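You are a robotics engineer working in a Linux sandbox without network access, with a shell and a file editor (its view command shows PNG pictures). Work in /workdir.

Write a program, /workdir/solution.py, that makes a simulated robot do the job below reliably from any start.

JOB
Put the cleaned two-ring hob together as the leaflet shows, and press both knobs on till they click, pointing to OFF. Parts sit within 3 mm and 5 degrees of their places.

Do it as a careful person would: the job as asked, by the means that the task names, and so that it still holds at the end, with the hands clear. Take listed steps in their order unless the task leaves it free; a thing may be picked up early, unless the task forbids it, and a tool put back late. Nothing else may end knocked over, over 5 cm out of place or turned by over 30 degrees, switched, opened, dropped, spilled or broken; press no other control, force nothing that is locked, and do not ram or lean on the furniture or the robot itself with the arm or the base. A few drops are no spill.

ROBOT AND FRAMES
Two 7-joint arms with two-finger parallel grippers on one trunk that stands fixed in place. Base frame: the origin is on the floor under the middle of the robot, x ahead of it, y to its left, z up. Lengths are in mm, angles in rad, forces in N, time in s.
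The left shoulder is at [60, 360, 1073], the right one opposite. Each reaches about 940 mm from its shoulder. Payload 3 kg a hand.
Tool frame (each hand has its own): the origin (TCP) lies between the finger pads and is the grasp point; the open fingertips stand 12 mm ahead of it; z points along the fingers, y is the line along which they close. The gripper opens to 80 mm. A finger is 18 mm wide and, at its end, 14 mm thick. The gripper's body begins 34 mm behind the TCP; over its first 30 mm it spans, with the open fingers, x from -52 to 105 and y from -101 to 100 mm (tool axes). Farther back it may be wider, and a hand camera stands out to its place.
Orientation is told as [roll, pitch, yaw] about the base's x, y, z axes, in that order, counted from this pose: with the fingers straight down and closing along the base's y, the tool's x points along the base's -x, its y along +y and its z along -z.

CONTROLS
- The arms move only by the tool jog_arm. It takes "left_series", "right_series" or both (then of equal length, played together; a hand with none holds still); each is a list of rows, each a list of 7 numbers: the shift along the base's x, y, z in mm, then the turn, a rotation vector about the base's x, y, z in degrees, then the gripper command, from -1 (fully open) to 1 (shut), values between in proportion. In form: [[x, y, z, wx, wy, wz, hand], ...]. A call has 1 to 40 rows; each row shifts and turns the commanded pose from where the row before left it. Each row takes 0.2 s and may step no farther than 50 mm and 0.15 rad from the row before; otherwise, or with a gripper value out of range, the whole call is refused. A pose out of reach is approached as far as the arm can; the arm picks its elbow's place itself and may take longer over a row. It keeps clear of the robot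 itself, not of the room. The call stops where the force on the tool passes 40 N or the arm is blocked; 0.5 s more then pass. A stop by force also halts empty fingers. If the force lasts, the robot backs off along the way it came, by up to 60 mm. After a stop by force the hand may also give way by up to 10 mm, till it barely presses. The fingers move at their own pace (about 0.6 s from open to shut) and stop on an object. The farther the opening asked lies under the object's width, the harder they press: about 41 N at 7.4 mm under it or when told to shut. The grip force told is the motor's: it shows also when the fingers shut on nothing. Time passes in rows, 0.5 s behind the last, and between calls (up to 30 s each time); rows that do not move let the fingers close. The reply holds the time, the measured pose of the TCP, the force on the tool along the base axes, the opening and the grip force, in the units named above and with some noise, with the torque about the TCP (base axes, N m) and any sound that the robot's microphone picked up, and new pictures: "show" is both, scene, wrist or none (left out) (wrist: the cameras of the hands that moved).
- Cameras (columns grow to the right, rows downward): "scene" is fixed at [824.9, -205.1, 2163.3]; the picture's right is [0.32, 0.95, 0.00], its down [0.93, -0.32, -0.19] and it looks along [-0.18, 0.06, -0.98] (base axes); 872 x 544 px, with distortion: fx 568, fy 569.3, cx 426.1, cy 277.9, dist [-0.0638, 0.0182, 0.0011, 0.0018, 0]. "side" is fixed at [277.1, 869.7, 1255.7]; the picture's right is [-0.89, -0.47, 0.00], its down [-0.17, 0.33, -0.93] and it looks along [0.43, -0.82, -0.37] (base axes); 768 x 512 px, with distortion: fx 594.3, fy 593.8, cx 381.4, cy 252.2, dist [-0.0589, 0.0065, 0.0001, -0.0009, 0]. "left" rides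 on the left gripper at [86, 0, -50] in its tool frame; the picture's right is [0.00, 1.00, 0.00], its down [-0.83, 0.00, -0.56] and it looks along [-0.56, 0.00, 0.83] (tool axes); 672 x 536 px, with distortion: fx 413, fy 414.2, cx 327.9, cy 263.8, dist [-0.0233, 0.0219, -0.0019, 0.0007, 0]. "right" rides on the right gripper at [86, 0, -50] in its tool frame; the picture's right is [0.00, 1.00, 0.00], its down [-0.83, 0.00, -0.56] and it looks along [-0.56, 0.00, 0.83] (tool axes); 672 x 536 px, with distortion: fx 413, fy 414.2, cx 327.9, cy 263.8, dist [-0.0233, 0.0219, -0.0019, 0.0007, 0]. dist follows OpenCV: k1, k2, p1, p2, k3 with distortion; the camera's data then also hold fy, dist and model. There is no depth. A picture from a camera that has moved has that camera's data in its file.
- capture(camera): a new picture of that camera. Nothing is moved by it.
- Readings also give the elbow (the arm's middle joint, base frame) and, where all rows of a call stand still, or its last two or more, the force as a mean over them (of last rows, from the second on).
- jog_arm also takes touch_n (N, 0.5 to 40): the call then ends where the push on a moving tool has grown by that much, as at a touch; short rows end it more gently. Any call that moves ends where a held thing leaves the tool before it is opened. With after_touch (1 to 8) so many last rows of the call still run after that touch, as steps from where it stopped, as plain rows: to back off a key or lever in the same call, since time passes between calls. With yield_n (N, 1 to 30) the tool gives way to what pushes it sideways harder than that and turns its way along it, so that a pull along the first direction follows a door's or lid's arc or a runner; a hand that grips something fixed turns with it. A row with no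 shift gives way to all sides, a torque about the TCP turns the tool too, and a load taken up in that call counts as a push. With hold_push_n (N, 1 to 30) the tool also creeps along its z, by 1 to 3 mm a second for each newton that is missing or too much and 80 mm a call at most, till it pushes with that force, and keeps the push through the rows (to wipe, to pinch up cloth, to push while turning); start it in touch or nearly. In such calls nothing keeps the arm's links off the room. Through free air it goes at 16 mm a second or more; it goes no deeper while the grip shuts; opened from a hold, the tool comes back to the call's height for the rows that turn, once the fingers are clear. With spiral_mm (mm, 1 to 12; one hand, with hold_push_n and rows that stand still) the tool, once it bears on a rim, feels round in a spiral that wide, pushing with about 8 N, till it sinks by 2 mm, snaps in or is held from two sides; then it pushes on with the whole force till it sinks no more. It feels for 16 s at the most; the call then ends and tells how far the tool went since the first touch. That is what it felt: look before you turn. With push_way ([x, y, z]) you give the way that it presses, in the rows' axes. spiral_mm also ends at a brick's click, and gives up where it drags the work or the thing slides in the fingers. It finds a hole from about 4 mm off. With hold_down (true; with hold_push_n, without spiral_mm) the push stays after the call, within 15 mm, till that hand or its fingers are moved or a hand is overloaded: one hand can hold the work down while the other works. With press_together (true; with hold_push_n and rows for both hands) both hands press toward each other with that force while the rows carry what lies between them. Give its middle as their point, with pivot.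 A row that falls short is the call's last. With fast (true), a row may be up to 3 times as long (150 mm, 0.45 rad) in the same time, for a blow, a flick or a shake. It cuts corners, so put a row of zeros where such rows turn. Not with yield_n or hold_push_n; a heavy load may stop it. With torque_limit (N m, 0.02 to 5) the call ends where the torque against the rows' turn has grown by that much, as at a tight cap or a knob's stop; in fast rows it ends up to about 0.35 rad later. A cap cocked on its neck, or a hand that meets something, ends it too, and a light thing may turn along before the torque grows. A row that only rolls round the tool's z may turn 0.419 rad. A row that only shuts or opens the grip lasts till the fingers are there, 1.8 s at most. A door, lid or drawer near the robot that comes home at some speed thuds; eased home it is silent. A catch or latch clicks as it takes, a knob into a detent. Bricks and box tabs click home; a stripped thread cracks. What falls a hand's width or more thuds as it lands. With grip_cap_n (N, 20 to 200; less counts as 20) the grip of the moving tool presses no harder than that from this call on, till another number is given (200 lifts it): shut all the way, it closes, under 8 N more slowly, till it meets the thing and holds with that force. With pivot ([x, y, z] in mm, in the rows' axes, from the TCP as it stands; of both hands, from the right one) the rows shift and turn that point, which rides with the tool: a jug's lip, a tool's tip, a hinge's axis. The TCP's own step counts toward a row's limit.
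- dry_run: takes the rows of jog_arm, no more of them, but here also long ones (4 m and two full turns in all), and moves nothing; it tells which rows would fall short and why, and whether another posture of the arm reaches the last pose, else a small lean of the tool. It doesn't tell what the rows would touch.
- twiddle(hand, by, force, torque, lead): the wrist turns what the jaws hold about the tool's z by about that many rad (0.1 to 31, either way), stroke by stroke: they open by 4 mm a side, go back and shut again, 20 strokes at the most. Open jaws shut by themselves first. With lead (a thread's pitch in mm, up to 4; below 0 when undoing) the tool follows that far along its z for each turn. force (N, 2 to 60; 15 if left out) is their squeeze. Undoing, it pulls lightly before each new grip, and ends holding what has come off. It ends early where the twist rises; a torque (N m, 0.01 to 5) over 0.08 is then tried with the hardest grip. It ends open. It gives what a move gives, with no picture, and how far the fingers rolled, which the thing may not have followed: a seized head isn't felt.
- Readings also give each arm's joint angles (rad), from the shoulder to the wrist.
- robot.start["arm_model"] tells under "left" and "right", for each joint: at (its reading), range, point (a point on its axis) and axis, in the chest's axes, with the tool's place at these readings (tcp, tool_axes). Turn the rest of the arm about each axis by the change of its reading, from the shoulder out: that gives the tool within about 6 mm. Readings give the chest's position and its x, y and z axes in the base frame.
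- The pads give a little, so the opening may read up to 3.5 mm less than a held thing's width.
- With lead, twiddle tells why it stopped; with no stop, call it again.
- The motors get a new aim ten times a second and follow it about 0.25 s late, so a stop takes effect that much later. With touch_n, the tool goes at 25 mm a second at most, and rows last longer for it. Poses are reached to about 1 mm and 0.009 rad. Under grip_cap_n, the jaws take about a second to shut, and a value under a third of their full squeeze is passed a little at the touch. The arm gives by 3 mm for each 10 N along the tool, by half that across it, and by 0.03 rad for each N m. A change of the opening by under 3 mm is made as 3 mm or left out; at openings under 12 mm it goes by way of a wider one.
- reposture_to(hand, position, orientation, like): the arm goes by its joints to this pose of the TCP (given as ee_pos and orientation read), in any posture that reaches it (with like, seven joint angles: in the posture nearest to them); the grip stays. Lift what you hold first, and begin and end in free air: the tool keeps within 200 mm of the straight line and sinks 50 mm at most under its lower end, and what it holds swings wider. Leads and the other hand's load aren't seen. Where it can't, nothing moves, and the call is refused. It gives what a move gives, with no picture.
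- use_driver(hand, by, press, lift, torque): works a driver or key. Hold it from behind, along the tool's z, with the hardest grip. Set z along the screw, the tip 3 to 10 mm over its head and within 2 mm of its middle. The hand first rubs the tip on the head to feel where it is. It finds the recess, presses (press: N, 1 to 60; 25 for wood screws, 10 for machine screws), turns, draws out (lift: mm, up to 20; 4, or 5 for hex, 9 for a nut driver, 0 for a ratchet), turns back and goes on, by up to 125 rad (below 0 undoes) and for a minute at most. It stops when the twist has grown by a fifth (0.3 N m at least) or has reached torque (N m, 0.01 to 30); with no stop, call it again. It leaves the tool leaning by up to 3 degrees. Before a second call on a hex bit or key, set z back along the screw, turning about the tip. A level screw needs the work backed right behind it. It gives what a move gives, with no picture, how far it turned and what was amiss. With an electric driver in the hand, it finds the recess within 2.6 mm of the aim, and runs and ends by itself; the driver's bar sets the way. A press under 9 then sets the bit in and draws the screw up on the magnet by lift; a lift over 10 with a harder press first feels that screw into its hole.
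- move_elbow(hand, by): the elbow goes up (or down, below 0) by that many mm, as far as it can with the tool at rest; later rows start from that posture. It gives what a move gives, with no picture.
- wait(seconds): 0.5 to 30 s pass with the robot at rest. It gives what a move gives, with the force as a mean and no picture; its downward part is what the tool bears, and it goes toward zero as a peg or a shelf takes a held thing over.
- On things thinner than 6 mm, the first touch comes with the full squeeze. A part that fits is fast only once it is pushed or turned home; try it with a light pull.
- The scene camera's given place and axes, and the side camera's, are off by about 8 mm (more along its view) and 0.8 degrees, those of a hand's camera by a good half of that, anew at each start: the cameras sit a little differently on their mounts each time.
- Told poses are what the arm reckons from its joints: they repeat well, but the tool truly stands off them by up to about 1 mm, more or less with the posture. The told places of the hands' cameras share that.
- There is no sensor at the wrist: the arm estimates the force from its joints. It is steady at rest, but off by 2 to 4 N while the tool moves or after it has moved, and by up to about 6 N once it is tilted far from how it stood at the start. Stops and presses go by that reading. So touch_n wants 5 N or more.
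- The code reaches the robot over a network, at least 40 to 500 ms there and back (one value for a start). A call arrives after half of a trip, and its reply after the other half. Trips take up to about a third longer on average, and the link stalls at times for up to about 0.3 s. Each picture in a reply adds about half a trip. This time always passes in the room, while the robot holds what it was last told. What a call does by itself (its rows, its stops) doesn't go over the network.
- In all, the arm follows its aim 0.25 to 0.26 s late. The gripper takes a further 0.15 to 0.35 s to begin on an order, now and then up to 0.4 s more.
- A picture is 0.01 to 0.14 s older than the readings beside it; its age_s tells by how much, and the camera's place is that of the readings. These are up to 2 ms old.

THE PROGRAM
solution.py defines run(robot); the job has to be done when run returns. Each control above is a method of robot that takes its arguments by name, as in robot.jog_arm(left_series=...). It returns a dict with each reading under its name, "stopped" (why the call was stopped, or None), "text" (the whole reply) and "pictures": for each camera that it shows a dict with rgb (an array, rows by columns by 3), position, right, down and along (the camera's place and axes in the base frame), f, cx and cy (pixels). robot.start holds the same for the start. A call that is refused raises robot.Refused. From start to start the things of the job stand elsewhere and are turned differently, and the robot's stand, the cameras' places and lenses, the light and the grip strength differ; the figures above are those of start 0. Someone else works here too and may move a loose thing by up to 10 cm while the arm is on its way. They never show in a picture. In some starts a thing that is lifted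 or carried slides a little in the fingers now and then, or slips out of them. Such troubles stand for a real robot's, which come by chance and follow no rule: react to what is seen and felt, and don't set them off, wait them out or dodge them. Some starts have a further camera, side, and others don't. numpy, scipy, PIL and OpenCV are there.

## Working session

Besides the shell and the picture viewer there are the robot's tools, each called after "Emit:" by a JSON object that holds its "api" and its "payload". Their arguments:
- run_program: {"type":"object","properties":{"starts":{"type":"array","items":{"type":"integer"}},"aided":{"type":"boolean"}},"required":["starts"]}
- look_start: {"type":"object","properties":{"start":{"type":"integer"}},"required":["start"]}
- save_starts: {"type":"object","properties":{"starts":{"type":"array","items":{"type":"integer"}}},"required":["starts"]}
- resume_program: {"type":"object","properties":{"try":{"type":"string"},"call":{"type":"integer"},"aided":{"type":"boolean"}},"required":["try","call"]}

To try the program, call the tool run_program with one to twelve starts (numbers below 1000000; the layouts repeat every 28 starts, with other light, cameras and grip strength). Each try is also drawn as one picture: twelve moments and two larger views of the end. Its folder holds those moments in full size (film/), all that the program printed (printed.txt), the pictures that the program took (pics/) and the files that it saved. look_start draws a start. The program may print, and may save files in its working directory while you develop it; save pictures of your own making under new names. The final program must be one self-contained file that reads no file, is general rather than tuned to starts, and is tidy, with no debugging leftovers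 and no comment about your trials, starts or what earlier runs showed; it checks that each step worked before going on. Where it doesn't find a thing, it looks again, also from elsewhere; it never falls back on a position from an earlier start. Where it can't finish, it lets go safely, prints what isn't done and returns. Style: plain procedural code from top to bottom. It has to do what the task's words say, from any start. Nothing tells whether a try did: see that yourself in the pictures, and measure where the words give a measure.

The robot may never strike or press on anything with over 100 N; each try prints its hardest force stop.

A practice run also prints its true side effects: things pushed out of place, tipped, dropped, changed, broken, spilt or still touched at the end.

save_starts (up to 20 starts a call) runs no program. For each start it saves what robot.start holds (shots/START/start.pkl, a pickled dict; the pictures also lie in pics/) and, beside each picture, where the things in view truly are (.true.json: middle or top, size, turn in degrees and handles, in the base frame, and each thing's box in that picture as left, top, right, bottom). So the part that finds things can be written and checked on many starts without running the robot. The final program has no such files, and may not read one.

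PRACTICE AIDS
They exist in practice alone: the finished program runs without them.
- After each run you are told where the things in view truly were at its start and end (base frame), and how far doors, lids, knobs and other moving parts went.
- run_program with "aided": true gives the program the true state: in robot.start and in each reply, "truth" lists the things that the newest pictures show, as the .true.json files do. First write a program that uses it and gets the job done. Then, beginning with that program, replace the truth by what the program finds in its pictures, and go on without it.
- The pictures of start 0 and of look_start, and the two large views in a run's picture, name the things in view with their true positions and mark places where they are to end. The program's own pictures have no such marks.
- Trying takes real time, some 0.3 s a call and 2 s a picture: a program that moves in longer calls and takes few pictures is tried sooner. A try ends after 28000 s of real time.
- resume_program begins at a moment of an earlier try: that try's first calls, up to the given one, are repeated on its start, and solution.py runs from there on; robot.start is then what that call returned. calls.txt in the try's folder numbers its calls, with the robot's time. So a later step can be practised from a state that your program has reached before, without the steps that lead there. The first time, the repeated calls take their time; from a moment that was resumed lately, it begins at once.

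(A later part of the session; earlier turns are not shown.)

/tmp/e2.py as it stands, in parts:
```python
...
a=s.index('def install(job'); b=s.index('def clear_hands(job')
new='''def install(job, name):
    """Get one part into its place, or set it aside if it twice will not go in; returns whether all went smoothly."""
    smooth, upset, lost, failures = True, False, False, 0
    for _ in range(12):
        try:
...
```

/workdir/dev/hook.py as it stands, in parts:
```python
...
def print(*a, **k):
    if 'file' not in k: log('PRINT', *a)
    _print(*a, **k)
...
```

View /tmp/a.png

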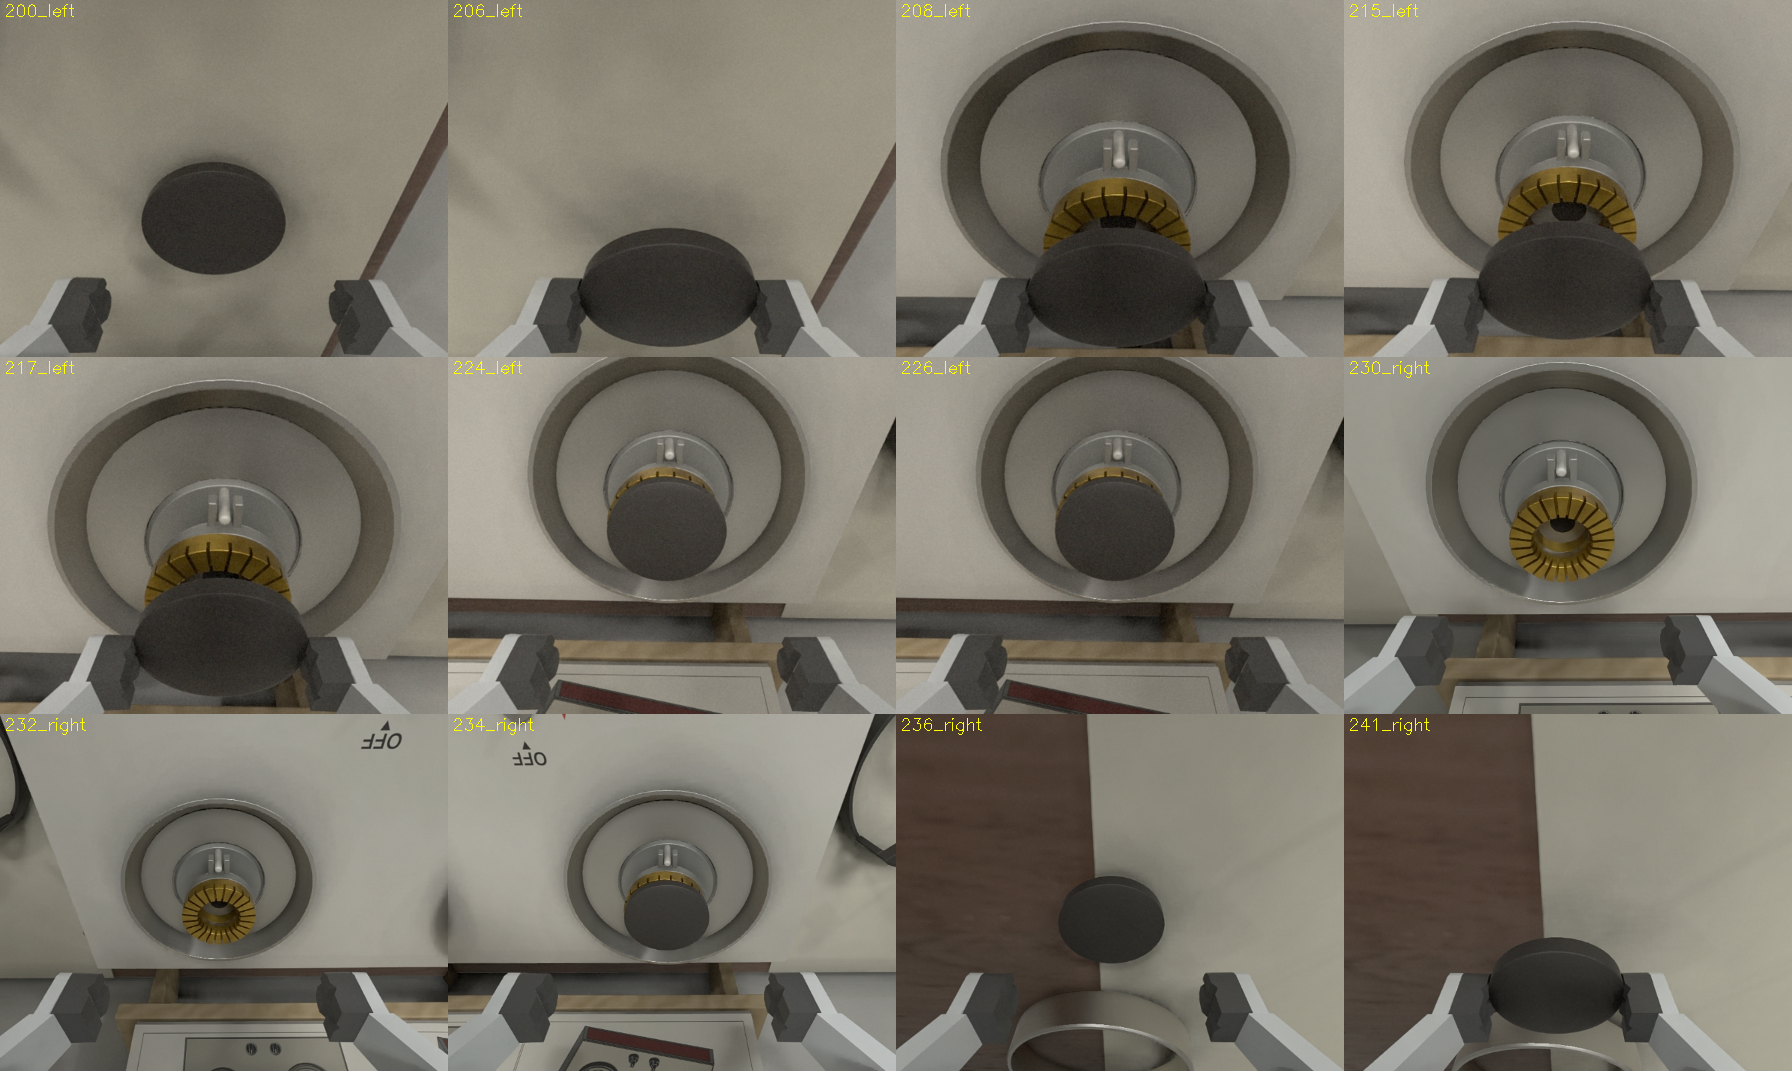

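Emit:
{"api": "run_program", "payload": {"starts": [1134,1135,1136,1137,1138,1139,1140,1141,1142,1143,1144,1145]}}

```text
start 1134: the program ran to its end; ended at 656 s after 294 calls; force stops 0; side effects: none; picture: runs/043_start1134/film.png
truly, at the start (base frame, mm): large drip pan middle [851.0, 305.0, 832.0], turned -90.0 degrees; large burner head middle [757.0, -764.0, 833.0], turned 172.0 degrees; large flame ring middle [691.0, 455.0, 832.0], turned -90.0 degrees; large burner cap middle [797.0, 443.0, 830.0], turned 171.0 degrees; large pan support middle [654.0, 300.0, 861.0], turned -90.0 degrees; small drip pan middle [831.0, -455.0, 832.0], turned -90.0 degrees; small burner head middle [597.0, 447.0, 836.0], turned -50.0 degrees; small flame ring middle [649.0, -691.0, 832.0], turned 179.0 degrees; small burner cap middle [563.0, -614.0, 830.0], turned -126.0 degrees; small pan support middle [644.0, -450.0, 856.0], turned -90.0 degrees; wok ring middle [848.0, -629.0, 835.0], turned -89.0 degrees; two-ring hob knob middle [841.0, 529.0, 837.0], turned 58.0 degrees; two-ring hob knob middle [563.0, -702.0, 837.0], turned 121.0 degrees; two-ring hob middle [701.0, -90.0, 875.0], turned -90.0 degrees; leaflet middle [898.0, -80.0, 1090.0], turned -90.0 degrees; drying mat middle [750.0, 370.0, 821.0], turned -90.0 degrees
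truly, at the end (base frame, mm): large drip pan middle [730.0, 51.0, 907.0], turned -150.0 degrees; large burner head middle [725.0, 50.0, 917.0], turned -91.0 degrees; large flame ring middle [729.0, 50.0, 931.0], turned -150.0 degrees; large burner cap middle [730.0, 49.0, 942.0], turned 171.0 degrees; large pan support middle [729.0, 50.0, 936.0], turned -90.0 degrees; small drip pan middle [729.0, -215.0, 907.0], turned -45.0 degrees; small burner head middle [725.0, -216.0, 917.0], turned -89.0 degrees; small flame ring middle [729.0, -215.0, 931.0], turned 179.0 degrees; small burner cap middle [730.0, -215.0, 942.0], turned -141.0 degrees; small pan support middle [729.0, -214.0, 931.0], turned -90.0 degrees; wok ring middle [729.0, 51.0, 976.0], turned -14.0 degrees; two-ring hob knob middle [601.0, -40.0, 915.0], turned -91.0 degrees; two-ring hob knob middle [601.0, -120.0, 915.0], turned -90.0 degrees; drying mat middle [750.0, 370.0, 821.0], turned -90.0 degrees; drying mat middle [751.0, -535.0, 821.0], turned -90.0 degrees
truly, parts that move: top left dish cupboard drawer slides from 0 (shut) to 308 (open) mm: 0 at the start, 0 to 0 on the way, 0 at the end; top right dish cupboard drawer slides from 0 (shut) to 308 (open) mm: 0 at the start, 0 to 0 on the way, 0 at the end; left dish cupboard door turns from 0 (shut) to 108 (open) degrees: 0 at the start, 0 to 0 on the way, 0 at the end
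The hob is put together.

start 1135: the program ran to its end; ended at 627 s after 294 calls; force stops 0; side effects: none; picture: runs/043_start1135/film.png
truly, at the start (base frame, mm): large drip pan middle [848.0, 312.0, 832.0], turned -91.0 degrees; large burner head middle [594.0, -608.0, 836.0], turned -51.0 degrees; large flame ring middle [685.0, 502.0, 832.0], turned -136.0 degrees; large burner cap middle [782.0, 522.0, 830.0], turned 117.0 degrees; large pan support middle [634.0, 296.0, 861.0], turned 177.0 degrees; small drip pan middle [829.0, -468.0, 832.0], turned -91.0 degrees; small burner head middle [572.0, 520.0, 836.0], turned -75.0 degrees; small flame ring middle [849.0, -580.0, 832.0], turned 99.0 degrees; small burner cap middle [703.0, -747.0, 827.0], turned 1.0 degrees; small pan support middle [642.0, -460.0, 856.0], turned -91.0 degrees; wok ring middle [855.0, -693.0, 835.0], turned -6.0 degrees; two-ring hob knob middle [831.0, 434.0, 837.0], turned 1.0 degrees; two-ring hob knob middle [745.0, -577.0, 837.0], turned 123.0 degrees; two-ring hob middle [701.0, -90.0, 875.0], turned -90.0 degrees; leaflet middle [898.0, -80.0, 1090.0], turned -90.0 degrees; drying mat middle [748.0, 379.0, 821.0], turned -91.0 degrees
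truly, at the end (base frame, mm): large drip pan middle [729.0, 50.0, 907.0], turned -137.0 degrees; large burner head middle [724.0, 51.0, 917.0], turned -90.0 degrees; large burner cap middle [729.0, 50.0, 942.0], turned 117.0 degrees; large pan support middle [730.0, 50.0, 936.0], turned -180.0 degrees; small drip pan middle [729.0, -215.0, 907.0], turned -74.0 degrees; small burner head middle [725.0, -216.0, 917.0], turned -90.0 degrees; small flame ring middle [730.0, -216.0, 931.0], turned 144.0 degrees; small burner cap middle [730.0, -215.0, 942.0], turned 1.0 degrees; small pan support middle [730.0, -215.0, 931.0], turned 180.0 degrees; wok ring middle [729.0, 49.0, 976.0], turned 14.0 degrees; two-ring hob knob middle [601.0, -40.0, 915.0], turned -90.0 degrees; two-ring hob knob middle [601.0, -120.0, 915.0], turned -90.0 degrees; drying mat middle [749.0, 379.0, 821.0], turned -91.0 degrees; drying mat middle [747.0, -547.0, 821.0], turned -91.0 degrees
truly, parts that move: top left dish cupboard drawer slides from 0 (shut) to 308 (open) mm: 0 at the start, 0 to 0 on the way, 0 at the end; top right dish cupboard drawer slides from 0 (shut) to 308 (open) mm: 0 at the start, 0 to 0 on the way, 0 at the end; left dish cupboard door turns from 0 (shut) to 108 (open) degrees: 0 at the start, 0 to 0 on the way, 0 at the end
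The hob is put together.

start 1136: the program ran to its end; ended at 758 s after 306 calls; force stops 0; side effects: none; picture: runs/043_start1136/film.png
truly, at the start (base frame, mm): large drip pan middle [851.0, 305.0, 832.0], turned -90.0 degrees; large burner head middle [674.0, -805.0, 833.0], turned 157.0 degrees; large flame ring middle [670.0, 487.0, 832.0], turned 61.0 degrees; large burner cap middle [782.0, 497.0, 830.0], turned 8.0 degrees; large pan support middle [654.0, 300.0, 861.0], turned -90.0 degrees; small drip pan middle [827.0, -481.0, 832.0], turned 25.0 degrees; small burner head middle [580.0, 489.0, 836.0], turned -38.0 degrees; small flame ring middle [640.0, -596.0, 832.0], turned 59.0 degrees; small burner cap middle [580.0, -736.0, 827.0], turned -5.0 degrees; small pan support middle [644.0, -450.0, 856.0], turned -90.0 degrees; wok ring middle [861.0, -687.0, 835.0], turned 124.0 degrees; two-ring hob knob middle [869.0, 503.0, 837.0], turned 11.0 degrees; two-ring hob knob middle [568.0, -576.0, 837.0], turned 8.0 degrees; leaflet middle [898.0, -80.0, 1090.0], turned -90.0 degrees; drying mat middle [750.0, 370.0, 821.0], turned -90.0 degrees; two-ring hob middle [701.0, -90.0, 875.0], turned -90.0 degrees
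truly, at the end (base frame, mm): large drip pan middle [729.0, 50.0, 907.0], turned -150.0 degrees; large burner head middle [724.0, 50.0, 917.0], turned -90.0 degrees; large flame ring middle [730.0, 49.0, 931.0], turned 61.0 degrees; large burner cap middle [729.0, 49.0, 942.0], turned 8.0 degrees; large pan support middle [730.0, 50.0, 936.0], turned -90.0 degrees; small drip pan middle [730.0, -215.0, 907.0], turned 86.0 degrees; small burner head middle [724.0, -216.0, 917.0], turned -90.0 degrees; small flame ring middle [730.0, -215.0, 931.0], turned -1.0 degrees; small burner cap middle [730.0, -214.0, 942.0], turned -6.0 degrees; small pan support middle [730.0, -215.0, 931.0], turned -90.0 degrees; wok ring middle [730.0, 50.0, 976.0], turned 124.0 degrees; two-ring hob knob middle [601.0, -40.0, 915.0], turned -90.0 degrees; two-ring hob knob middle [601.0, -120.0, 915.0], turned -90.0 degrees; drying mat middle [750.0, 370.0, 821.0], turned -90.0 degrees; drying mat middle [751.0, -535.0, 821.0], turned -90.0 degrees
truly, parts that move: top left dish cupboard drawer slides from 0 (shut) to 308 (open) mm: 0 at the start, 0 to 0 on the way, 0 at the end; top right dish cupboard drawer slides from 0 (shut) to 308 (open) mm: 0 at the start, 0 to 0 on the way, 0 at the end; right dish cupboard door turns from 0 (shut) to 108 (open) degrees: 0 at the start, 0 to 0 on the way, 0 at the end; left dish cupboard door turns from 0 (shut) to 108 (open) degrees: 0 at the start, 0 to 0 on the way, 0 at the end
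The hob is put together.

start 1137: the program ran to its end; ended at 767 s after 358 calls; force stops 0; side effects: none; picture: runs/043_start1137/film.png
truly, at the start (base frame, mm): large drip pan middle [841.0, 304.0, 832.0], turned -89.0 degrees; large burner head middle [706.0, -754.0, 833.0], turned 88.0 degrees; large flame ring middle [660.0, 490.0, 832.0], turned -40.0 degrees; large burner cap middle [781.0, 503.0, 830.0], turned -79.0 degrees; large pan support middle [644.0, 295.0, 861.0], turned -89.0 degrees; small drip pan middle [853.0, -467.0, 832.0], turned 174.0 degrees; small burner head middle [555.0, 473.0, 836.0], turned 133.0 degrees; small flame ring middle [684.0, -614.0, 832.0], turned -1.0 degrees; small burner cap middle [595.0, -746.0, 827.0], turned -38.0 degrees; small pan support middle [644.0, -450.0, 856.0], turned -90.0 degrees; wok ring middle [833.0, -713.0, 835.0], turned 175.0 degrees; two-ring hob knob middle [864.0, 481.0, 837.0], turned 168.0 degrees; two-ring hob knob middle [558.0, -648.0, 837.0], turned 122.0 degrees; leaflet middle [898.0, -80.0, 1090.0], turned -90.0 degrees; two-ring hob middle [701.0, -90.0, 875.0], turned -90.0 degrees; drying mat middle [739.0, 367.0, 821.0], turned -89.0 degrees
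truly, at the end (base frame, mm): large drip pan middle [729.0, 50.0, 907.0], turned -149.0 degrees; large burner head middle [724.0, 49.0, 917.0], turned -90.0 degrees; large flame ring middle [729.0, 50.0, 931.0], turned -40.0 degrees; large burner cap middle [730.0, 50.0, 942.0], turned -79.0 degrees; large pan support middle [730.0, 50.0, 936.0], turned 0.0 degrees; small drip pan middle [729.0, -214.0, 907.0], turned -142.0 degrees; small burner head middle [724.0, -215.0, 917.0], turned -90.0 degrees; small flame ring middle [729.0, -215.0, 931.0], turned -31.0 degrees; small burner cap middle [729.0, -214.0, 942.0], turned -38.0 degrees; small pan support middle [730.0, -216.0, 931.0], turned 0.0 degrees; wok ring middle [729.0, 51.0, 976.0], turned -169.0 degrees; two-ring hob knob middle [601.0, -40.0, 915.0], turned -90.0 degrees; two-ring hob knob middle [601.0, -120.0, 915.0], turned -90.0 degrees; drying mat middle [739.0, 366.0, 821.0], turned -89.0 degrees; drying mat middle [751.0, -534.0, 821.0], turned -90.0 degrees
truly, parts that move: top left dish cupboard drawer slides from 0 (shut) to 308 (open) mm: 0 at the start, 0 to 0 on the way, 0 at the end; top right dish cupboard drawer slides from 0 (shut) to 308 (open) mm: 0 at the start, 0 to 0 on the way, 0 at the end; left dish cupboard door turns from 0 (shut) to 108 (open) degrees: 0 at the start, 0 to 0 on the way, 0 at the end; right dish cupboard door turns from 0 (shut) to 108 (open) degrees: 0 at the start, 0 to 0 on the way, 0 at the end
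left knob: the left knob has slipped out of the hand
The hob is put together.

start 1138: the program ran to its end; ended at 642 s after 295 calls; force stops 0; side effects: none; picture: runs/043_start1138/film.png
truly, at the start (base frame, mm): large drip pan middle [851.0, 305.0, 832.0], turned -90.0 degrees; large burner head middle [589.0, -790.0, 833.0], turned 100.0 degrees; large flame ring middle [694.0, 499.0, 832.0], turned -54.0 degrees; large burner cap middle [838.0, 519.0, 830.0], turned 87.0 degrees; large pan support middle [654.0, 300.0, 861.0], turned -90.0 degrees; small drip pan middle [831.0, -455.0, 832.0], turned -90.0 degrees; small burner head middle [569.0, 477.0, 836.0], turned -172.0 degrees; small flame ring middle [703.0, -685.0, 832.0], turned 144.0 degrees; small burner cap middle [694.0, -772.0, 827.0], turned 5.0 degrees; small pan support middle [644.0, -450.0, 856.0], turned -90.0 degrees; wok ring middle [831.0, -615.0, 835.0], turned 88.0 degrees; two-ring hob knob middle [823.0, 446.0, 837.0], turned -123.0 degrees; two-ring hob knob middle [670.0, -613.0, 837.0], turned 78.0 degrees; leaflet middle [898.0, -80.0, 1090.0], turned -90.0 degrees; two-ring hob middle [701.0, -90.0, 875.0], turned -90.0 degrees
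truly, at the end (base frame, mm): large drip pan middle [729.0, 51.0, 907.0], turned -150.0 degrees; large burner head middle [724.0, 50.0, 917.0], turned -90.0 degrees; large flame ring middle [729.0, 51.0, 931.0], turned -54.0 degrees; large burner cap middle [729.0, 51.0, 942.0], turned 57.0 degrees; large pan support middle [729.0, 50.0, 936.0], turned -90.0 degrees; small drip pan middle [730.0, -215.0, 907.0], turned -44.0 degrees; small burner head middle [725.0, -215.0, 917.0], turned -89.0 degrees; small flame ring middle [730.0, -214.0, 931.0], turned 144.0 degrees; small burner cap middle [729.0, -214.0, 942.0], turned 5.0 degrees; small pan support middle [729.0, -214.0, 931.0], turned 0.0 degrees; wok ring middle [729.0, 50.0, 976.0], turned 149.0 degrees; two-ring hob knob middle [601.0, -40.0, 915.0], turned -90.0 degrees; two-ring hob knob middle [601.0, -120.0, 915.0], turned -90.0 degrees; drying mat middle [751.0, 370.0, 821.0], turned -90.0 degrees; drying mat middle [750.0, -535.0, 821.0], turned -90.0 degrees
truly, parts that move: top left dish cupboard drawer slides from 0 (shut) to 308 (open) mm: 0 at the start, 0 to 0 on the way, 0 at the end; top right dish cupboard drawer slides from 0 (shut) to 308 (open) mm: 0 at the start, 0 to 0 on the way, 0 at the end; right dish cupboard door turns from 0 (shut) to 108 (open) degrees: 0 at the start, 0 to 0 on the way, 0 at the end; left dish cupboard door turns from 0 (shut) to 108 (open) degrees: 0 at the start, 0 to 0 on the way, 0 at the end
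The hob is put together.

start 1139: the program ran to its end; ended at 627 s after 294 calls; force stops 0; side effects: none; picture: runs/043_start1139/film.png
truly, at the start (base frame, mm): large drip pan middle [851.0, 205.0, 832.0], turned -90.0 degrees; large burner head middle [597.0, -698.0, 836.0], turned -50.0 degrees; large flame ring middle [691.0, 355.0, 832.0], turned -90.0 degrees; large burner cap middle [783.0, 387.0, 830.0], turned 176.0 degrees; large pan support middle [654.0, 200.0, 861.0], turned -90.0 degrees; small drip pan middle [831.0, -555.0, 832.0], turned -90.0 degrees; small burner head middle [610.0, 371.0, 836.0], turned 7.0 degrees; small flame ring middle [581.0, -791.0, 832.0], turned -20.0 degrees; small burner cap middle [695.0, -683.0, 830.0], turned -92.0 degrees; small pan support middle [660.0, -558.0, 856.0], turned 96.0 degrees; wok ring middle [863.0, -757.0, 835.0], turned 19.0 degrees; two-ring hob knob middle [861.0, 375.0, 837.0], turned 78.0 degrees; two-ring hob knob middle [652.0, -798.0, 837.0], turned 136.0 degrees; drying mat middle [750.0, 270.0, 821.0], turned -90.0 degrees; two-ring hob middle [701.0, -190.0, 875.0], turned -90.0 degrees; leaflet middle [898.0, -180.0, 1090.0], turned -90.0 degrees
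truly, at the end (base frame, mm): large drip pan middle [730.0, -51.0, 907.0], turned -149.0 degrees; large burner head middle [724.0, -51.0, 917.0], turned -90.0 degrees; large flame ring middle [730.0, -50.0, 931.0], turned 165.0 degrees; large burner cap middle [730.0, -50.0, 942.0], turned 175.0 degrees; large pan support middle [730.0, -51.0, 936.0], turned -90.0 degrees; small drip pan middle [729.0, -315.0, 907.0], turned -45.0 degrees; small burner head middle [724.0, -315.0, 917.0], turned -90.0 degrees; small flame ring middle [729.0, -316.0, 931.0], turned -20.0 degrees; small burner cap middle [730.0, -315.0, 942.0], turned 177.0 degrees; small pan support middle [730.0, -315.0, 931.0], turned 180.0 degrees; wok ring middle [730.0, -51.0, 976.0], turned -11.0 degrees; two-ring hob knob middle [601.0, -140.0, 915.0], turned -90.0 degrees; two-ring hob knob middle [601.0, -220.0, 915.0], turned -90.0 degrees; two-ring hob middle [701.0, -190.0, 875.0], turned -90.0 degrees; drying mat middle [750.0, 270.0, 821.0], turned -90.0 degrees; drying mat middle [750.0, -635.0, 821.0], turned -90.0 degrees
truly, parts that move: top left dish cupboard drawer slides from 0 (shut) to 308 (open) mm: 0 at the start, 0 to 0 on the way, 0 at the end; top right dish cupboard drawer slides from 0 (shut) to 308 (open) mm: 0 at the start, 0 to 0 on the way, 0 at the end
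The hob is put together.

start 1140: the program ran to its end; ended at 721 s after 327 calls; force stops 0; side effects: none; picture: runs/043_start1140/film.png
truly, at the start (base frame, mm): large drip pan middle [851.0, 305.0, 832.0], turned -90.0 degrees; large burner head middle [594.0, -589.0, 836.0], turned 10.0 degrees; large flame ring middle [666.0, 478.0, 832.0], turned 112.0 degrees; large burner cap middle [771.0, 491.0, 830.0], turned 168.0 degrees; large pan support middle [654.0, 300.0, 861.0], turned -90.0 degrees; small drip pan middle [825.0, -465.0, 832.0], turned 2.0 degrees; small burner head middle [579.0, 444.0, 836.0], turned 108.0 degrees; small flame ring middle [762.0, -741.0, 829.0], turned 6.0 degrees; small burner cap middle [681.0, -691.0, 830.0], turned -159.0 degrees; small pan support middle [644.0, -450.0, 856.0], turned -90.0 degrees; wok ring middle [861.0, -615.0, 835.0], turned 0.0 degrees; two-ring hob knob middle [873.0, 526.0, 837.0], turned -135.0 degrees; two-ring hob knob middle [604.0, -689.0, 837.0], turned 36.0 degrees; leaflet middle [898.0, -80.0, 1090.0], turned -90.0 degrees; two-ring hob middle [701.0, -90.0, 875.0], turned -90.0 degrees; drying mat middle [750.0, 370.0, 821.0], turned -90.0 degrees
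truly, at the end (base frame, mm): large drip pan middle [730.0, 50.0, 907.0], turned -150.0 degrees; large burner head middle [724.0, 50.0, 917.0], turned -90.0 degrees; large flame ring middle [729.0, 50.0, 931.0], turned 112.0 degrees; large burner cap middle [729.0, 50.0, 942.0], turned 168.0 degrees; large pan support middle [729.0, 50.0, 936.0], turned -90.0 degrees; small drip pan middle [729.0, -215.0, 907.0], turned 47.0 degrees; small burner head middle [725.0, -215.0, 917.0], turned -89.0 degrees; small flame ring middle [730.0, -215.0, 931.0], turned 6.0 degrees; small burner cap middle [730.0, -216.0, 942.0], turned -159.0 degrees; small pan support middle [729.0, -215.0, 931.0], turned -90.0 degrees; wok ring middle [729.0, 51.0, 976.0], turned 90.0 degrees; two-ring hob knob middle [601.0, -40.0, 915.0], turned -90.0 degrees; two-ring hob knob middle [601.0, -120.0, 915.0], turned -90.0 degrees; drying mat middle [751.0, 369.0, 821.0], turned -90.0 degrees; drying mat middle [750.0, -535.0, 821.0], turned -90.0 degrees
truly, parts that move: top left dish cupboard drawer slides from 0 (shut) to 308 (open) mm: 0 at the start, 0 to 0 on the way, 0 at the end; top right dish cupboard drawer slides from 0 (shut) to 308 (open) mm: 0 at the start, 0 to 0 on the way, 0 at the end; left dish cupboard door turns from 0 (shut) to 108 (open) degrees: 0 at the start, 0 to 0 on the way, 0 at the end
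The hob is put together.

start 1141: the program ran to its end; ended at 777 s after 354 calls; force stops 0; side effects: none; picture: runs/043_start1141/film.png
truly, at the start (base frame, mm): large drip pan middle [851.0, 255.0, 832.0], turned -90.0 degrees; large burner head middle [590.0, -748.0, 836.0], turned -105.0 degrees; large flame ring middle [691.0, 405.0, 832.0], turned -90.0 degrees; large burner cap middle [783.0, 387.0, 830.0], turned 178.0 degrees; large pan support middle [614.0, 234.0, 861.0], turned 91.0 degrees; small drip pan middle [831.0, -505.0, 832.0], turned -90.0 degrees; small burner head middle [611.0, 447.0, 836.0], turned -115.0 degrees; small flame ring middle [746.0, -627.0, 832.0], turned -145.0 degrees; small burner cap middle [736.0, -807.0, 827.0], turned -137.0 degrees; small pan support middle [644.0, -500.0, 856.0], turned -90.0 degrees; wok ring middle [860.0, -761.0, 835.0], turned -81.0 degrees; two-ring hob knob middle [900.0, 429.0, 837.0], turned -43.0 degrees; two-ring hob knob middle [747.0, -709.0, 837.0], turned 56.0 degrees; two-ring hob middle [701.0, -140.0, 875.0], turned -90.0 degrees; leaflet middle [898.0, -130.0, 1090.0], turned -90.0 degrees; drying mat middle [750.0, 320.0, 821.0], turned -90.0 degrees
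truly, at the end (base frame, mm): large drip pan middle [729.0, 0.0, 907.0], turned -106.0 degrees; large burner head middle [724.0, 0.0, 917.0], turned -90.0 degrees; large flame ring middle [729.0, -1.0, 931.0], turned -120.0 degrees; large burner cap middle [729.0, 0.0, 942.0], turned 175.0 degrees; large pan support middle [729.0, 0.0, 936.0], turned 90.0 degrees; small drip pan middle [729.0, -265.0, 907.0], turned -45.0 degrees; small burner head middle [724.0, -265.0, 917.0], turned -90.0 degrees; small flame ring middle [730.0, -265.0, 931.0], turned -145.0 degrees; small burner cap middle [729.0, -266.0, 942.0], turned -123.0 degrees; small pan support middle [729.0, -266.0, 931.0], turned 0.0 degrees; wok ring middle [730.0, 1.0, 976.0], turned 10.0 degrees; two-ring hob knob middle [601.0, -90.0, 915.0], turned -90.0 degrees; two-ring hob knob middle [601.0, -170.0, 915.0], turned -90.0 degrees; drying mat middle [750.0, 320.0, 821.0], turned -90.0 degrees; drying mat middle [750.0, -585.0, 821.0], turned -90.0 degrees; two-ring hob middle [701.0, -140.0, 875.0], turned -90.0 degrees
truly, parts that move: top left dish cupboard drawer slides from 0 (shut) to 308 (open) mm: 0 at the start, 0 to 0 on the way, 0 at the end; top right dish cupboard drawer slides from 0 (shut) to 308 (open) mm: 0 at the start, 0 to 0 on the way, 0 at the end
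small pan support: the small pan support has slipped out of the hand
left knob: there was no room to grip the left knob
The hob is put together.

start 1142: the program ran to its end; ended at 709 s after 327 calls; force stops 0; side effects: none; picture: runs/043_start1142/film.png
truly, at the start (base frame, mm): large drip pan middle [851.0, 305.0, 832.0], turned -90.0 degrees; large burner head middle [867.0, -751.0, 833.0], turned -16.0 degrees; large flame ring middle [691.0, 455.0, 832.0], turned -90.0 degrees; large burner cap middle [914.0, 485.0, 830.0], turned 101.0 degrees; large pan support middle [654.0, 300.0, 861.0], turned -90.0 degrees; small drip pan middle [831.0, -455.0, 832.0], turned -90.0 degrees; small burner head middle [578.0, 476.0, 836.0], turned -77.0 degrees; small flame ring middle [555.0, -588.0, 832.0], turned -2.0 degrees; small burner cap middle [728.0, -584.0, 830.0], turned 49.0 degrees; small pan support middle [644.0, -450.0, 856.0], turned -90.0 degrees; wok ring middle [861.0, -615.0, 835.0], turned 0.0 degrees; two-ring hob knob middle [794.0, 524.0, 837.0], turned -158.0 degrees; two-ring hob knob middle [704.0, -793.0, 834.0], turned 143.0 degrees; leaflet middle [898.0, -80.0, 1090.0], turned -90.0 degrees; two-ring hob middle [701.0, -90.0, 875.0], turned -90.0 degrees; drying mat middle [750.0, -535.0, 821.0], turned -90.0 degrees
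truly, at the end (base frame, mm): large drip pan middle [730.0, 50.0, 907.0], turned -149.0 degrees; large burner head middle [725.0, 50.0, 917.0], turned -91.0 degrees; large flame ring middle [730.0, 50.0, 931.0], turned -45.0 degrees; large burner cap middle [729.0, 50.0, 942.0], turned 131.0 degrees; large pan support middle [729.0, 51.0, 936.0], turned -90.0 degrees; small drip pan middle [729.0, -215.0, 907.0], turned -45.0 degrees; small burner head middle [724.0, -216.0, 917.0], turned -90.0 degrees; small flame ring middle [730.0, -215.0, 931.0], turned -2.0 degrees; small burner cap middle [729.0, -215.0, 942.0], turned 63.0 degrees; small pan support middle [729.0, -215.0, 931.0], turned -90.0 degrees; wok ring middle [729.0, 50.0, 976.0], turned 30.0 degrees; two-ring hob knob middle [601.0, -40.0, 915.0], turned -90.0 degrees; two-ring hob knob middle [601.0, -120.0, 915.0], turned -90.0 degrees; drying mat middle [750.0, 370.0, 821.0], turned -90.0 degrees; drying mat middle [750.0, -535.0, 821.0], turned -90.0 degrees
truly, parts that move: top left dish cupboard drawer slides from 0 (shut) to 308 (open) mm: 0 at the start, 0 to 0 on the way, 0 at the end; top right dish cupboard drawer slides from 0 (shut) to 308 (open) mm: 0 at the start, 0 to 0 on the way, 0 at the end; left dish cupboard door turns from 0 (shut) to 108 (open) degrees: 0 at the start, 0 to 0 on the way, 0 at the end; right dish cupboard door turns from 0 (shut) to 108 (open) degrees: 0 at the start, 0 to 0 on the way, 0 at the end
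The hob is put together.

start 1143: the program ran to its end; ended at 620 s after 290 calls; force stops 0; side effects: none; picture: runs/043_start1143/film.png
truly, at the start (base frame, mm): large drip pan middle [854.0, 312.0, 832.0], turned -11.0 degrees; large burner head middle [604.0, -758.0, 833.0], turned -153.0 degrees; large flame ring middle [691.0, 455.0, 832.0], turned -90.0 degrees; large burner cap middle [786.0, 455.0, 830.0], turned -90.0 degrees; large pan support middle [654.0, 300.0, 861.0], turned -90.0 degrees; small drip pan middle [831.0, -455.0, 832.0], turned -90.0 degrees; small burner head middle [617.0, 477.0, 836.0], turned -10.0 degrees; small flame ring middle [559.0, -621.0, 832.0], turned -9.0 degrees; small burner cap middle [691.0, -590.0, 830.0], turned -109.0 degrees; small pan support middle [644.0, -450.0, 856.0], turned -90.0 degrees; wok ring middle [869.0, -646.0, 835.0], turned 21.0 degrees; two-ring hob knob middle [742.0, 520.0, 837.0], turned 161.0 degrees; two-ring hob knob middle [699.0, -766.0, 834.0], turned -22.0 degrees; drying mat middle [750.0, 370.0, 821.0], turned -90.0 degrees; two-ring hob middle [701.0, -90.0, 875.0], turned -90.0 degrees; leaflet middle [898.0, -80.0, 1090.0], turned -90.0 degrees
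truly, at the end (base frame, mm): large drip pan middle [729.0, 50.0, 907.0], turned -70.0 degrees; large burner head middle [724.0, 50.0, 917.0], turned -89.0 degrees; large flame ring middle [729.0, 50.0, 931.0], turned -135.0 degrees; large burner cap middle [729.0, 50.0, 942.0], turned -90.0 degrees; large pan support middle [729.0, 49.0, 936.0], turned -90.0 degrees; small drip pan middle [729.0, -215.0, 907.0], turned -46.0 degrees; small burner head middle [725.0, -215.0, 917.0], turned -90.0 degrees; small flame ring middle [730.0, -215.0, 931.0], turned -9.0 degrees; small burner cap middle [729.0, -214.0, 942.0], turned -79.0 degrees; small pan support middle [730.0, -215.0, 931.0], turned -90.0 degrees; wok ring middle [729.0, 51.0, 976.0], turned 21.0 degrees; two-ring hob knob middle [601.0, -40.0, 915.0], turned -90.0 degrees; two-ring hob knob middle [601.0, -120.0, 915.0], turned -89.0 degrees; drying mat middle [750.0, 370.0, 821.0], turned -90.0 degrees; drying mat middle [750.0, -535.0, 821.0], turned -90.0 degrees
truly, parts that move: top left dish cupboard drawer slides from 0 (shut) to 308 (open) mm: 0 at the start, 0 to 0 on the way, 0 at the end; top right dish cupboard drawer slides from 0 (shut) to 308 (open) mm: 0 at the start, 0 to 0 on the way, 0 at the end; right dish cupboard door turns from 0 (shut) to 108 (open) degrees: 0 at the start, 0 to 0 on the way, 0 at the end; left dish cupboard door turns from 0 (shut) to 108 (open) degrees: 0 at the start, 0 to 0 on the way, 0 at the end
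The hob is put together.

start 1144: the program ran to its end; ended at 746 s after 319 calls; force stops 0; side effects: none; picture: runs/043_start1144/film.png
truly, at the start (base frame, mm): large drip pan middle [851.0, 305.0, 832.0], turned -90.0 degrees; large burner head middle [597.0, -598.0, 836.0], turned -50.0 degrees; large flame ring middle [692.0, 512.0, 832.0], turned -17.0 degrees; large burner cap middle [828.0, 515.0, 830.0], turned 87.0 degrees; large pan support middle [654.0, 300.0, 861.0], turned -90.0 degrees; small drip pan middle [807.0, -456.0, 832.0], turned 2.0 degrees; small burner head middle [583.0, 479.0, 836.0], turned -133.0 degrees; small flame ring middle [639.0, -770.0, 829.0], turned 1.0 degrees; small burner cap middle [780.0, -753.0, 827.0], turned -10.0 degrees; small pan support middle [644.0, -450.0, 856.0], turned -90.0 degrees; wok ring middle [861.0, -615.0, 835.0], turned 0.0 degrees; two-ring hob knob middle [860.0, 424.0, 837.0], turned -151.0 degrees; two-ring hob knob middle [639.0, -702.0, 837.0], turned 148.0 degrees; two-ring hob middle [701.0, -90.0, 875.0], turned -90.0 degrees; leaflet middle [898.0, -80.0, 1090.0], turned -90.0 degrees; drying mat middle [750.0, 370.0, 821.0], turned -90.0 degrees
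truly, at the end (base frame, mm): large drip pan middle [729.0, 50.0, 907.0], turned -150.0 degrees; large burner head middle [724.0, 49.0, 917.0], turned -90.0 degrees; large flame ring middle [729.0, 50.0, 931.0], turned -17.0 degrees; large burner cap middle [729.0, 49.0, 942.0], turned 87.0 degrees; large pan support middle [729.0, 50.0, 936.0], turned 0.0 degrees; small drip pan middle [729.0, -215.0, 907.0], turned 17.0 degrees; small burner head middle [724.0, -215.0, 917.0], turned -90.0 degrees; small flame ring middle [729.0, -216.0, 931.0], turned 31.0 degrees; small burner cap middle [730.0, -216.0, 942.0], turned 20.0 degrees; small pan support middle [730.0, -215.0, 931.0], turned 0.0 degrees; wok ring middle [729.0, 51.0, 976.0], turned 90.0 degrees; two-ring hob knob middle [601.0, -40.0, 915.0], turned -90.0 degrees; two-ring hob knob middle [601.0, -120.0, 915.0], turned -90.0 degrees; drying mat middle [750.0, 370.0, 821.0], turned -90.0 degrees; drying mat middle [750.0, -534.0, 821.0], turned -90.0 degrees
truly, parts that move: top left dish cupboard drawer slides from 0 (shut) to 308 (open) mm: 0 at the start, 0 to 0 on the way, 0 at the end; top right dish cupboard drawer slides from 0 (shut) to 308 (open) mm: 0 at the start, 0 to 0 on the way, 0 at the end; left dish cupboard door turns from 0 (shut) to 108 (open) degrees: 0 at the start, 0 to 0 on the way, 0 at the end; right dish cupboard door turns from 0 (shut) to 108 (open) degrees: 0 at the start, 0 to 0 on the way, 0 at the end
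The hob is put together.

start 1145: the program ran to its end; ended at 870 s after 419 calls; force stops 0; side effects: none; picture: runs/043_start1145/film.png
truly, at the start (base frame, mm): large drip pan middle [851.0, 305.0, 832.0], turned -90.0 degrees; large burner head middle [705.0, -770.0, 833.0], turned -82.0 degrees; large flame ring middle [731.0, 484.0, 832.0], turned -172.0 degrees; large burner cap middle [826.0, 515.0, 830.0], turned -29.0 degrees; large pan support middle [654.0, 300.0, 861.0], turned -90.0 degrees; small drip pan middle [831.0, -455.0, 832.0], turned -90.0 degrees; small burner head middle [578.0, 471.0, 836.0], turned -38.0 degrees; small flame ring middle [684.0, -619.0, 832.0], turned 179.0 degrees; small burner cap middle [604.0, -578.0, 830.0], turned 18.0 degrees; small pan support middle [644.0, -450.0, 856.0], turned -90.0 degrees; wok ring middle [861.0, -615.0, 835.0], turned 0.0 degrees; two-ring hob knob middle [921.0, 503.0, 837.0], turned 48.0 degrees; two-ring hob knob middle [827.0, -739.0, 834.0], turned -155.0 degrees; two-ring hob middle [701.0, -90.0, 875.0], turned -90.0 degrees; leaflet middle [898.0, -80.0, 1090.0], turned -90.0 degrees
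truly, at the end (base frame, mm): large drip pan middle [730.0, 50.0, 907.0], turned -150.0 degrees; large burner head middle [724.0, 50.0, 917.0], turned -90.0 degrees; large flame ring middle [730.0, 49.0, 931.0], turned -172.0 degrees; large burner cap middle [729.0, 50.0, 942.0], turned -29.0 degrees; large pan support middle [729.0, 50.0, 936.0], turned -90.0 degrees; small drip pan middle [730.0, -215.0, 907.0], turned -46.0 degrees; small burner head middle [725.0, -215.0, 917.0], turned -90.0 degrees; small flame ring middle [729.0, -215.0, 931.0], turned 149.0 degrees; small burner cap middle [730.0, -215.0, 942.0], turned 78.0 degrees; small pan support middle [730.0, -214.0, 931.0], turned 0.0 degrees; wok ring middle [730.0, 50.0, 976.0], turned 90.0 degrees; two-ring hob knob middle [601.0, -40.0, 915.0], turned -90.0 degrees; two-ring hob knob middle [601.0, -120.0, 915.0], turned -90.0 degrees; drying mat middle [750.0, 370.0, 821.0], turned -90.0 degrees; drying mat middle [751.0, -534.0, 821.0], turned -90.0 degrees
truly, parts that move: top left dish cupboard drawer slides from 0 (shut) to 308 (open) mm: 0 at the start, 0 to 0 on the way, 0 at the end; top right dish cupboard drawer slides from 0 (shut) to 308 (open) mm: 0 at the start, 0 to 0 on the way, 0 at the end; left dish cupboard door turns from 0 (shut) to 108 (open) degrees: 0 at the start, 0 to 0 on the way, 0 at the end
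small drip pan: the small drip pan has slipped out of the hand
small burner cap: the small burner cap has slipped out of the hand
small burner cap: there was no room to grip the small burner cap
left knob: the left knob has slipped out of the hand
The hob is put together.
```

```bash
cd /workdir && rm -f /tmp/a.png && python3 - <<'EOF'
import cv2,numpy as np,glob,os
d='runs/043_start1141/pics/'
fs=sorted(glob.glob(d+'*.png'))[-36:]
ims=[]
for f in fs:
    im=cv2.imread(f); im=(255*(im/255.)**.7).astype(np.uint8); im=cv2.resize(im,(300,239)); cv2.putText(im,os.path.basename(f),(4,16),0,.5,(0,255,255),1); ims.append(im)
cv2.imwrite('/tmp/a.png',np.vstack([np.hstack(ims[i:i+6]) for i in range(0,36,6)]))
EOF
sed -n '/^def plan_pick/,/^def plan_put/p' src/d_plan.py
```

```text
def plan_pick(job, name, loyalty):
    """The best way to take a part from where it lies: the hand, its pose, the grips and the hold.

    Loyalty is the cost of turning the hand away from how it stands.
    """
    with_part, without_part = height_maps(job), height_maps(job, name)
    options = []
    for hand in SIDE:
        for grips in STEPS[name]["grips"]:
            rolls = frame(-4 * Z) @ turned(X, np.array(list(grips["rolls"]))) @ frame(4 * Z)
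            picks = job.poses[name] @ grips["poses"][:, None] @ rolls
            cost = pose_cost(hand, picks, grips["opening"], with_part) + list(grips["rolls"].values())
            cost += loyalty * (norm(picks[..., :3, :3] - job.aims[hand][:3, :3], axis=(-1, -2)) > 0.15)
            cost += shunned(job, picks)
            for index in np.flatnonzero(np.isfinite(cost.min(1))):
                options.append((cost[index].min() + grips["cost"][index], hand, picks[index, cost[index].argmin()],
                                grips, grips["poses"][index]))
    best, resting = (np.inf, None), None
    for cost, hand, pick, grips, hold in sorted(options, key=lambda option: option[0]):
        if cost > best[0]:
            break
        onward = seating_cost(job, hand, name, grips, hold[None], without_part).min()
        if grips["use"] == "hand over":
            onward = 3 * REGRIP
        elif onward > REGRIP and cost + REGRIP < best[0]:
            resting = resting or resting_spots(job, name, without_part)
            _, by_way_of = resting_cost(job, hand, name, grips, hold, resting, without_part)
            onward = min(onward, REGRIP + by_way_of.min(initial=np.inf))
        if cost + onward < best[0]:
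            best = cost + onward, (hand, pick, grips, hold)
    return best[1]


def plan_put(job, to_seat):
```

View /tmp/a.png

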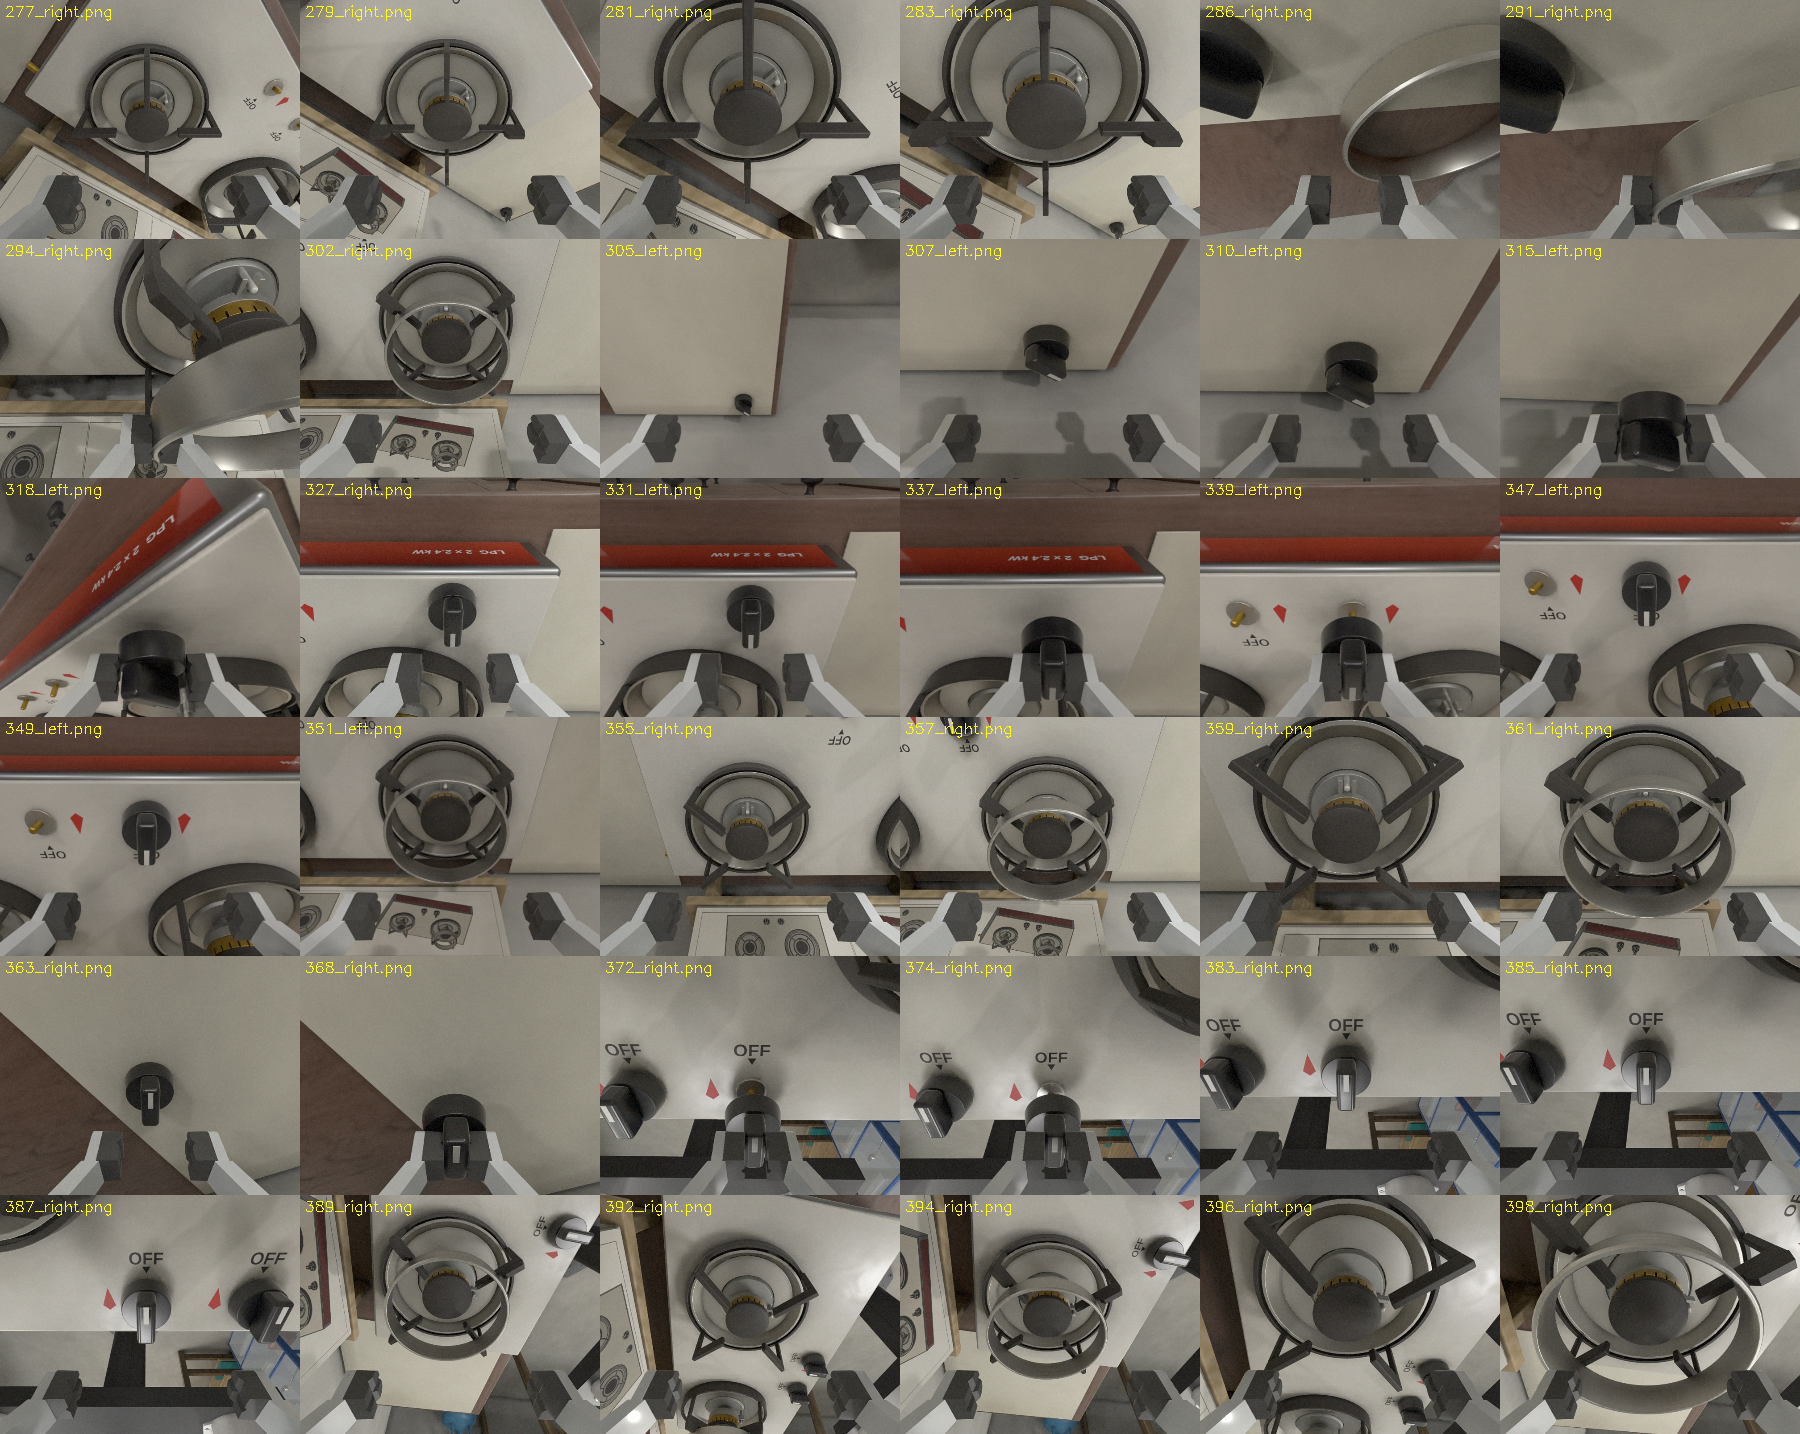

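```bash
cd /workdir && rm -f /tmp/a.png && python3 - <<'EOF'
import cv2,numpy as np,glob,os
d='runs/043_start1145/pics/'
fs=sorted(glob.glob(d+'*.png'))
print(len(fs))
fs=[f for f in fs if int(os.path.basename(f)[:3])>205][:48]
ims=[]
for f in fs:
    im=cv2.imread(f); im=(255*(im/255.)**.7).astype(np.uint8); im=cv2.resize(im,(230,183)); cv2.putText(im,os.path.basename(f),(4,16),0,.5,(0,255,255),1); ims.append(im)
cv2.imwrite('/tmp/a.png',np.vstack([np.hstack(ims[i:i+8]) for i in range(0,48,8)]))
EOF
```

```text
117
```

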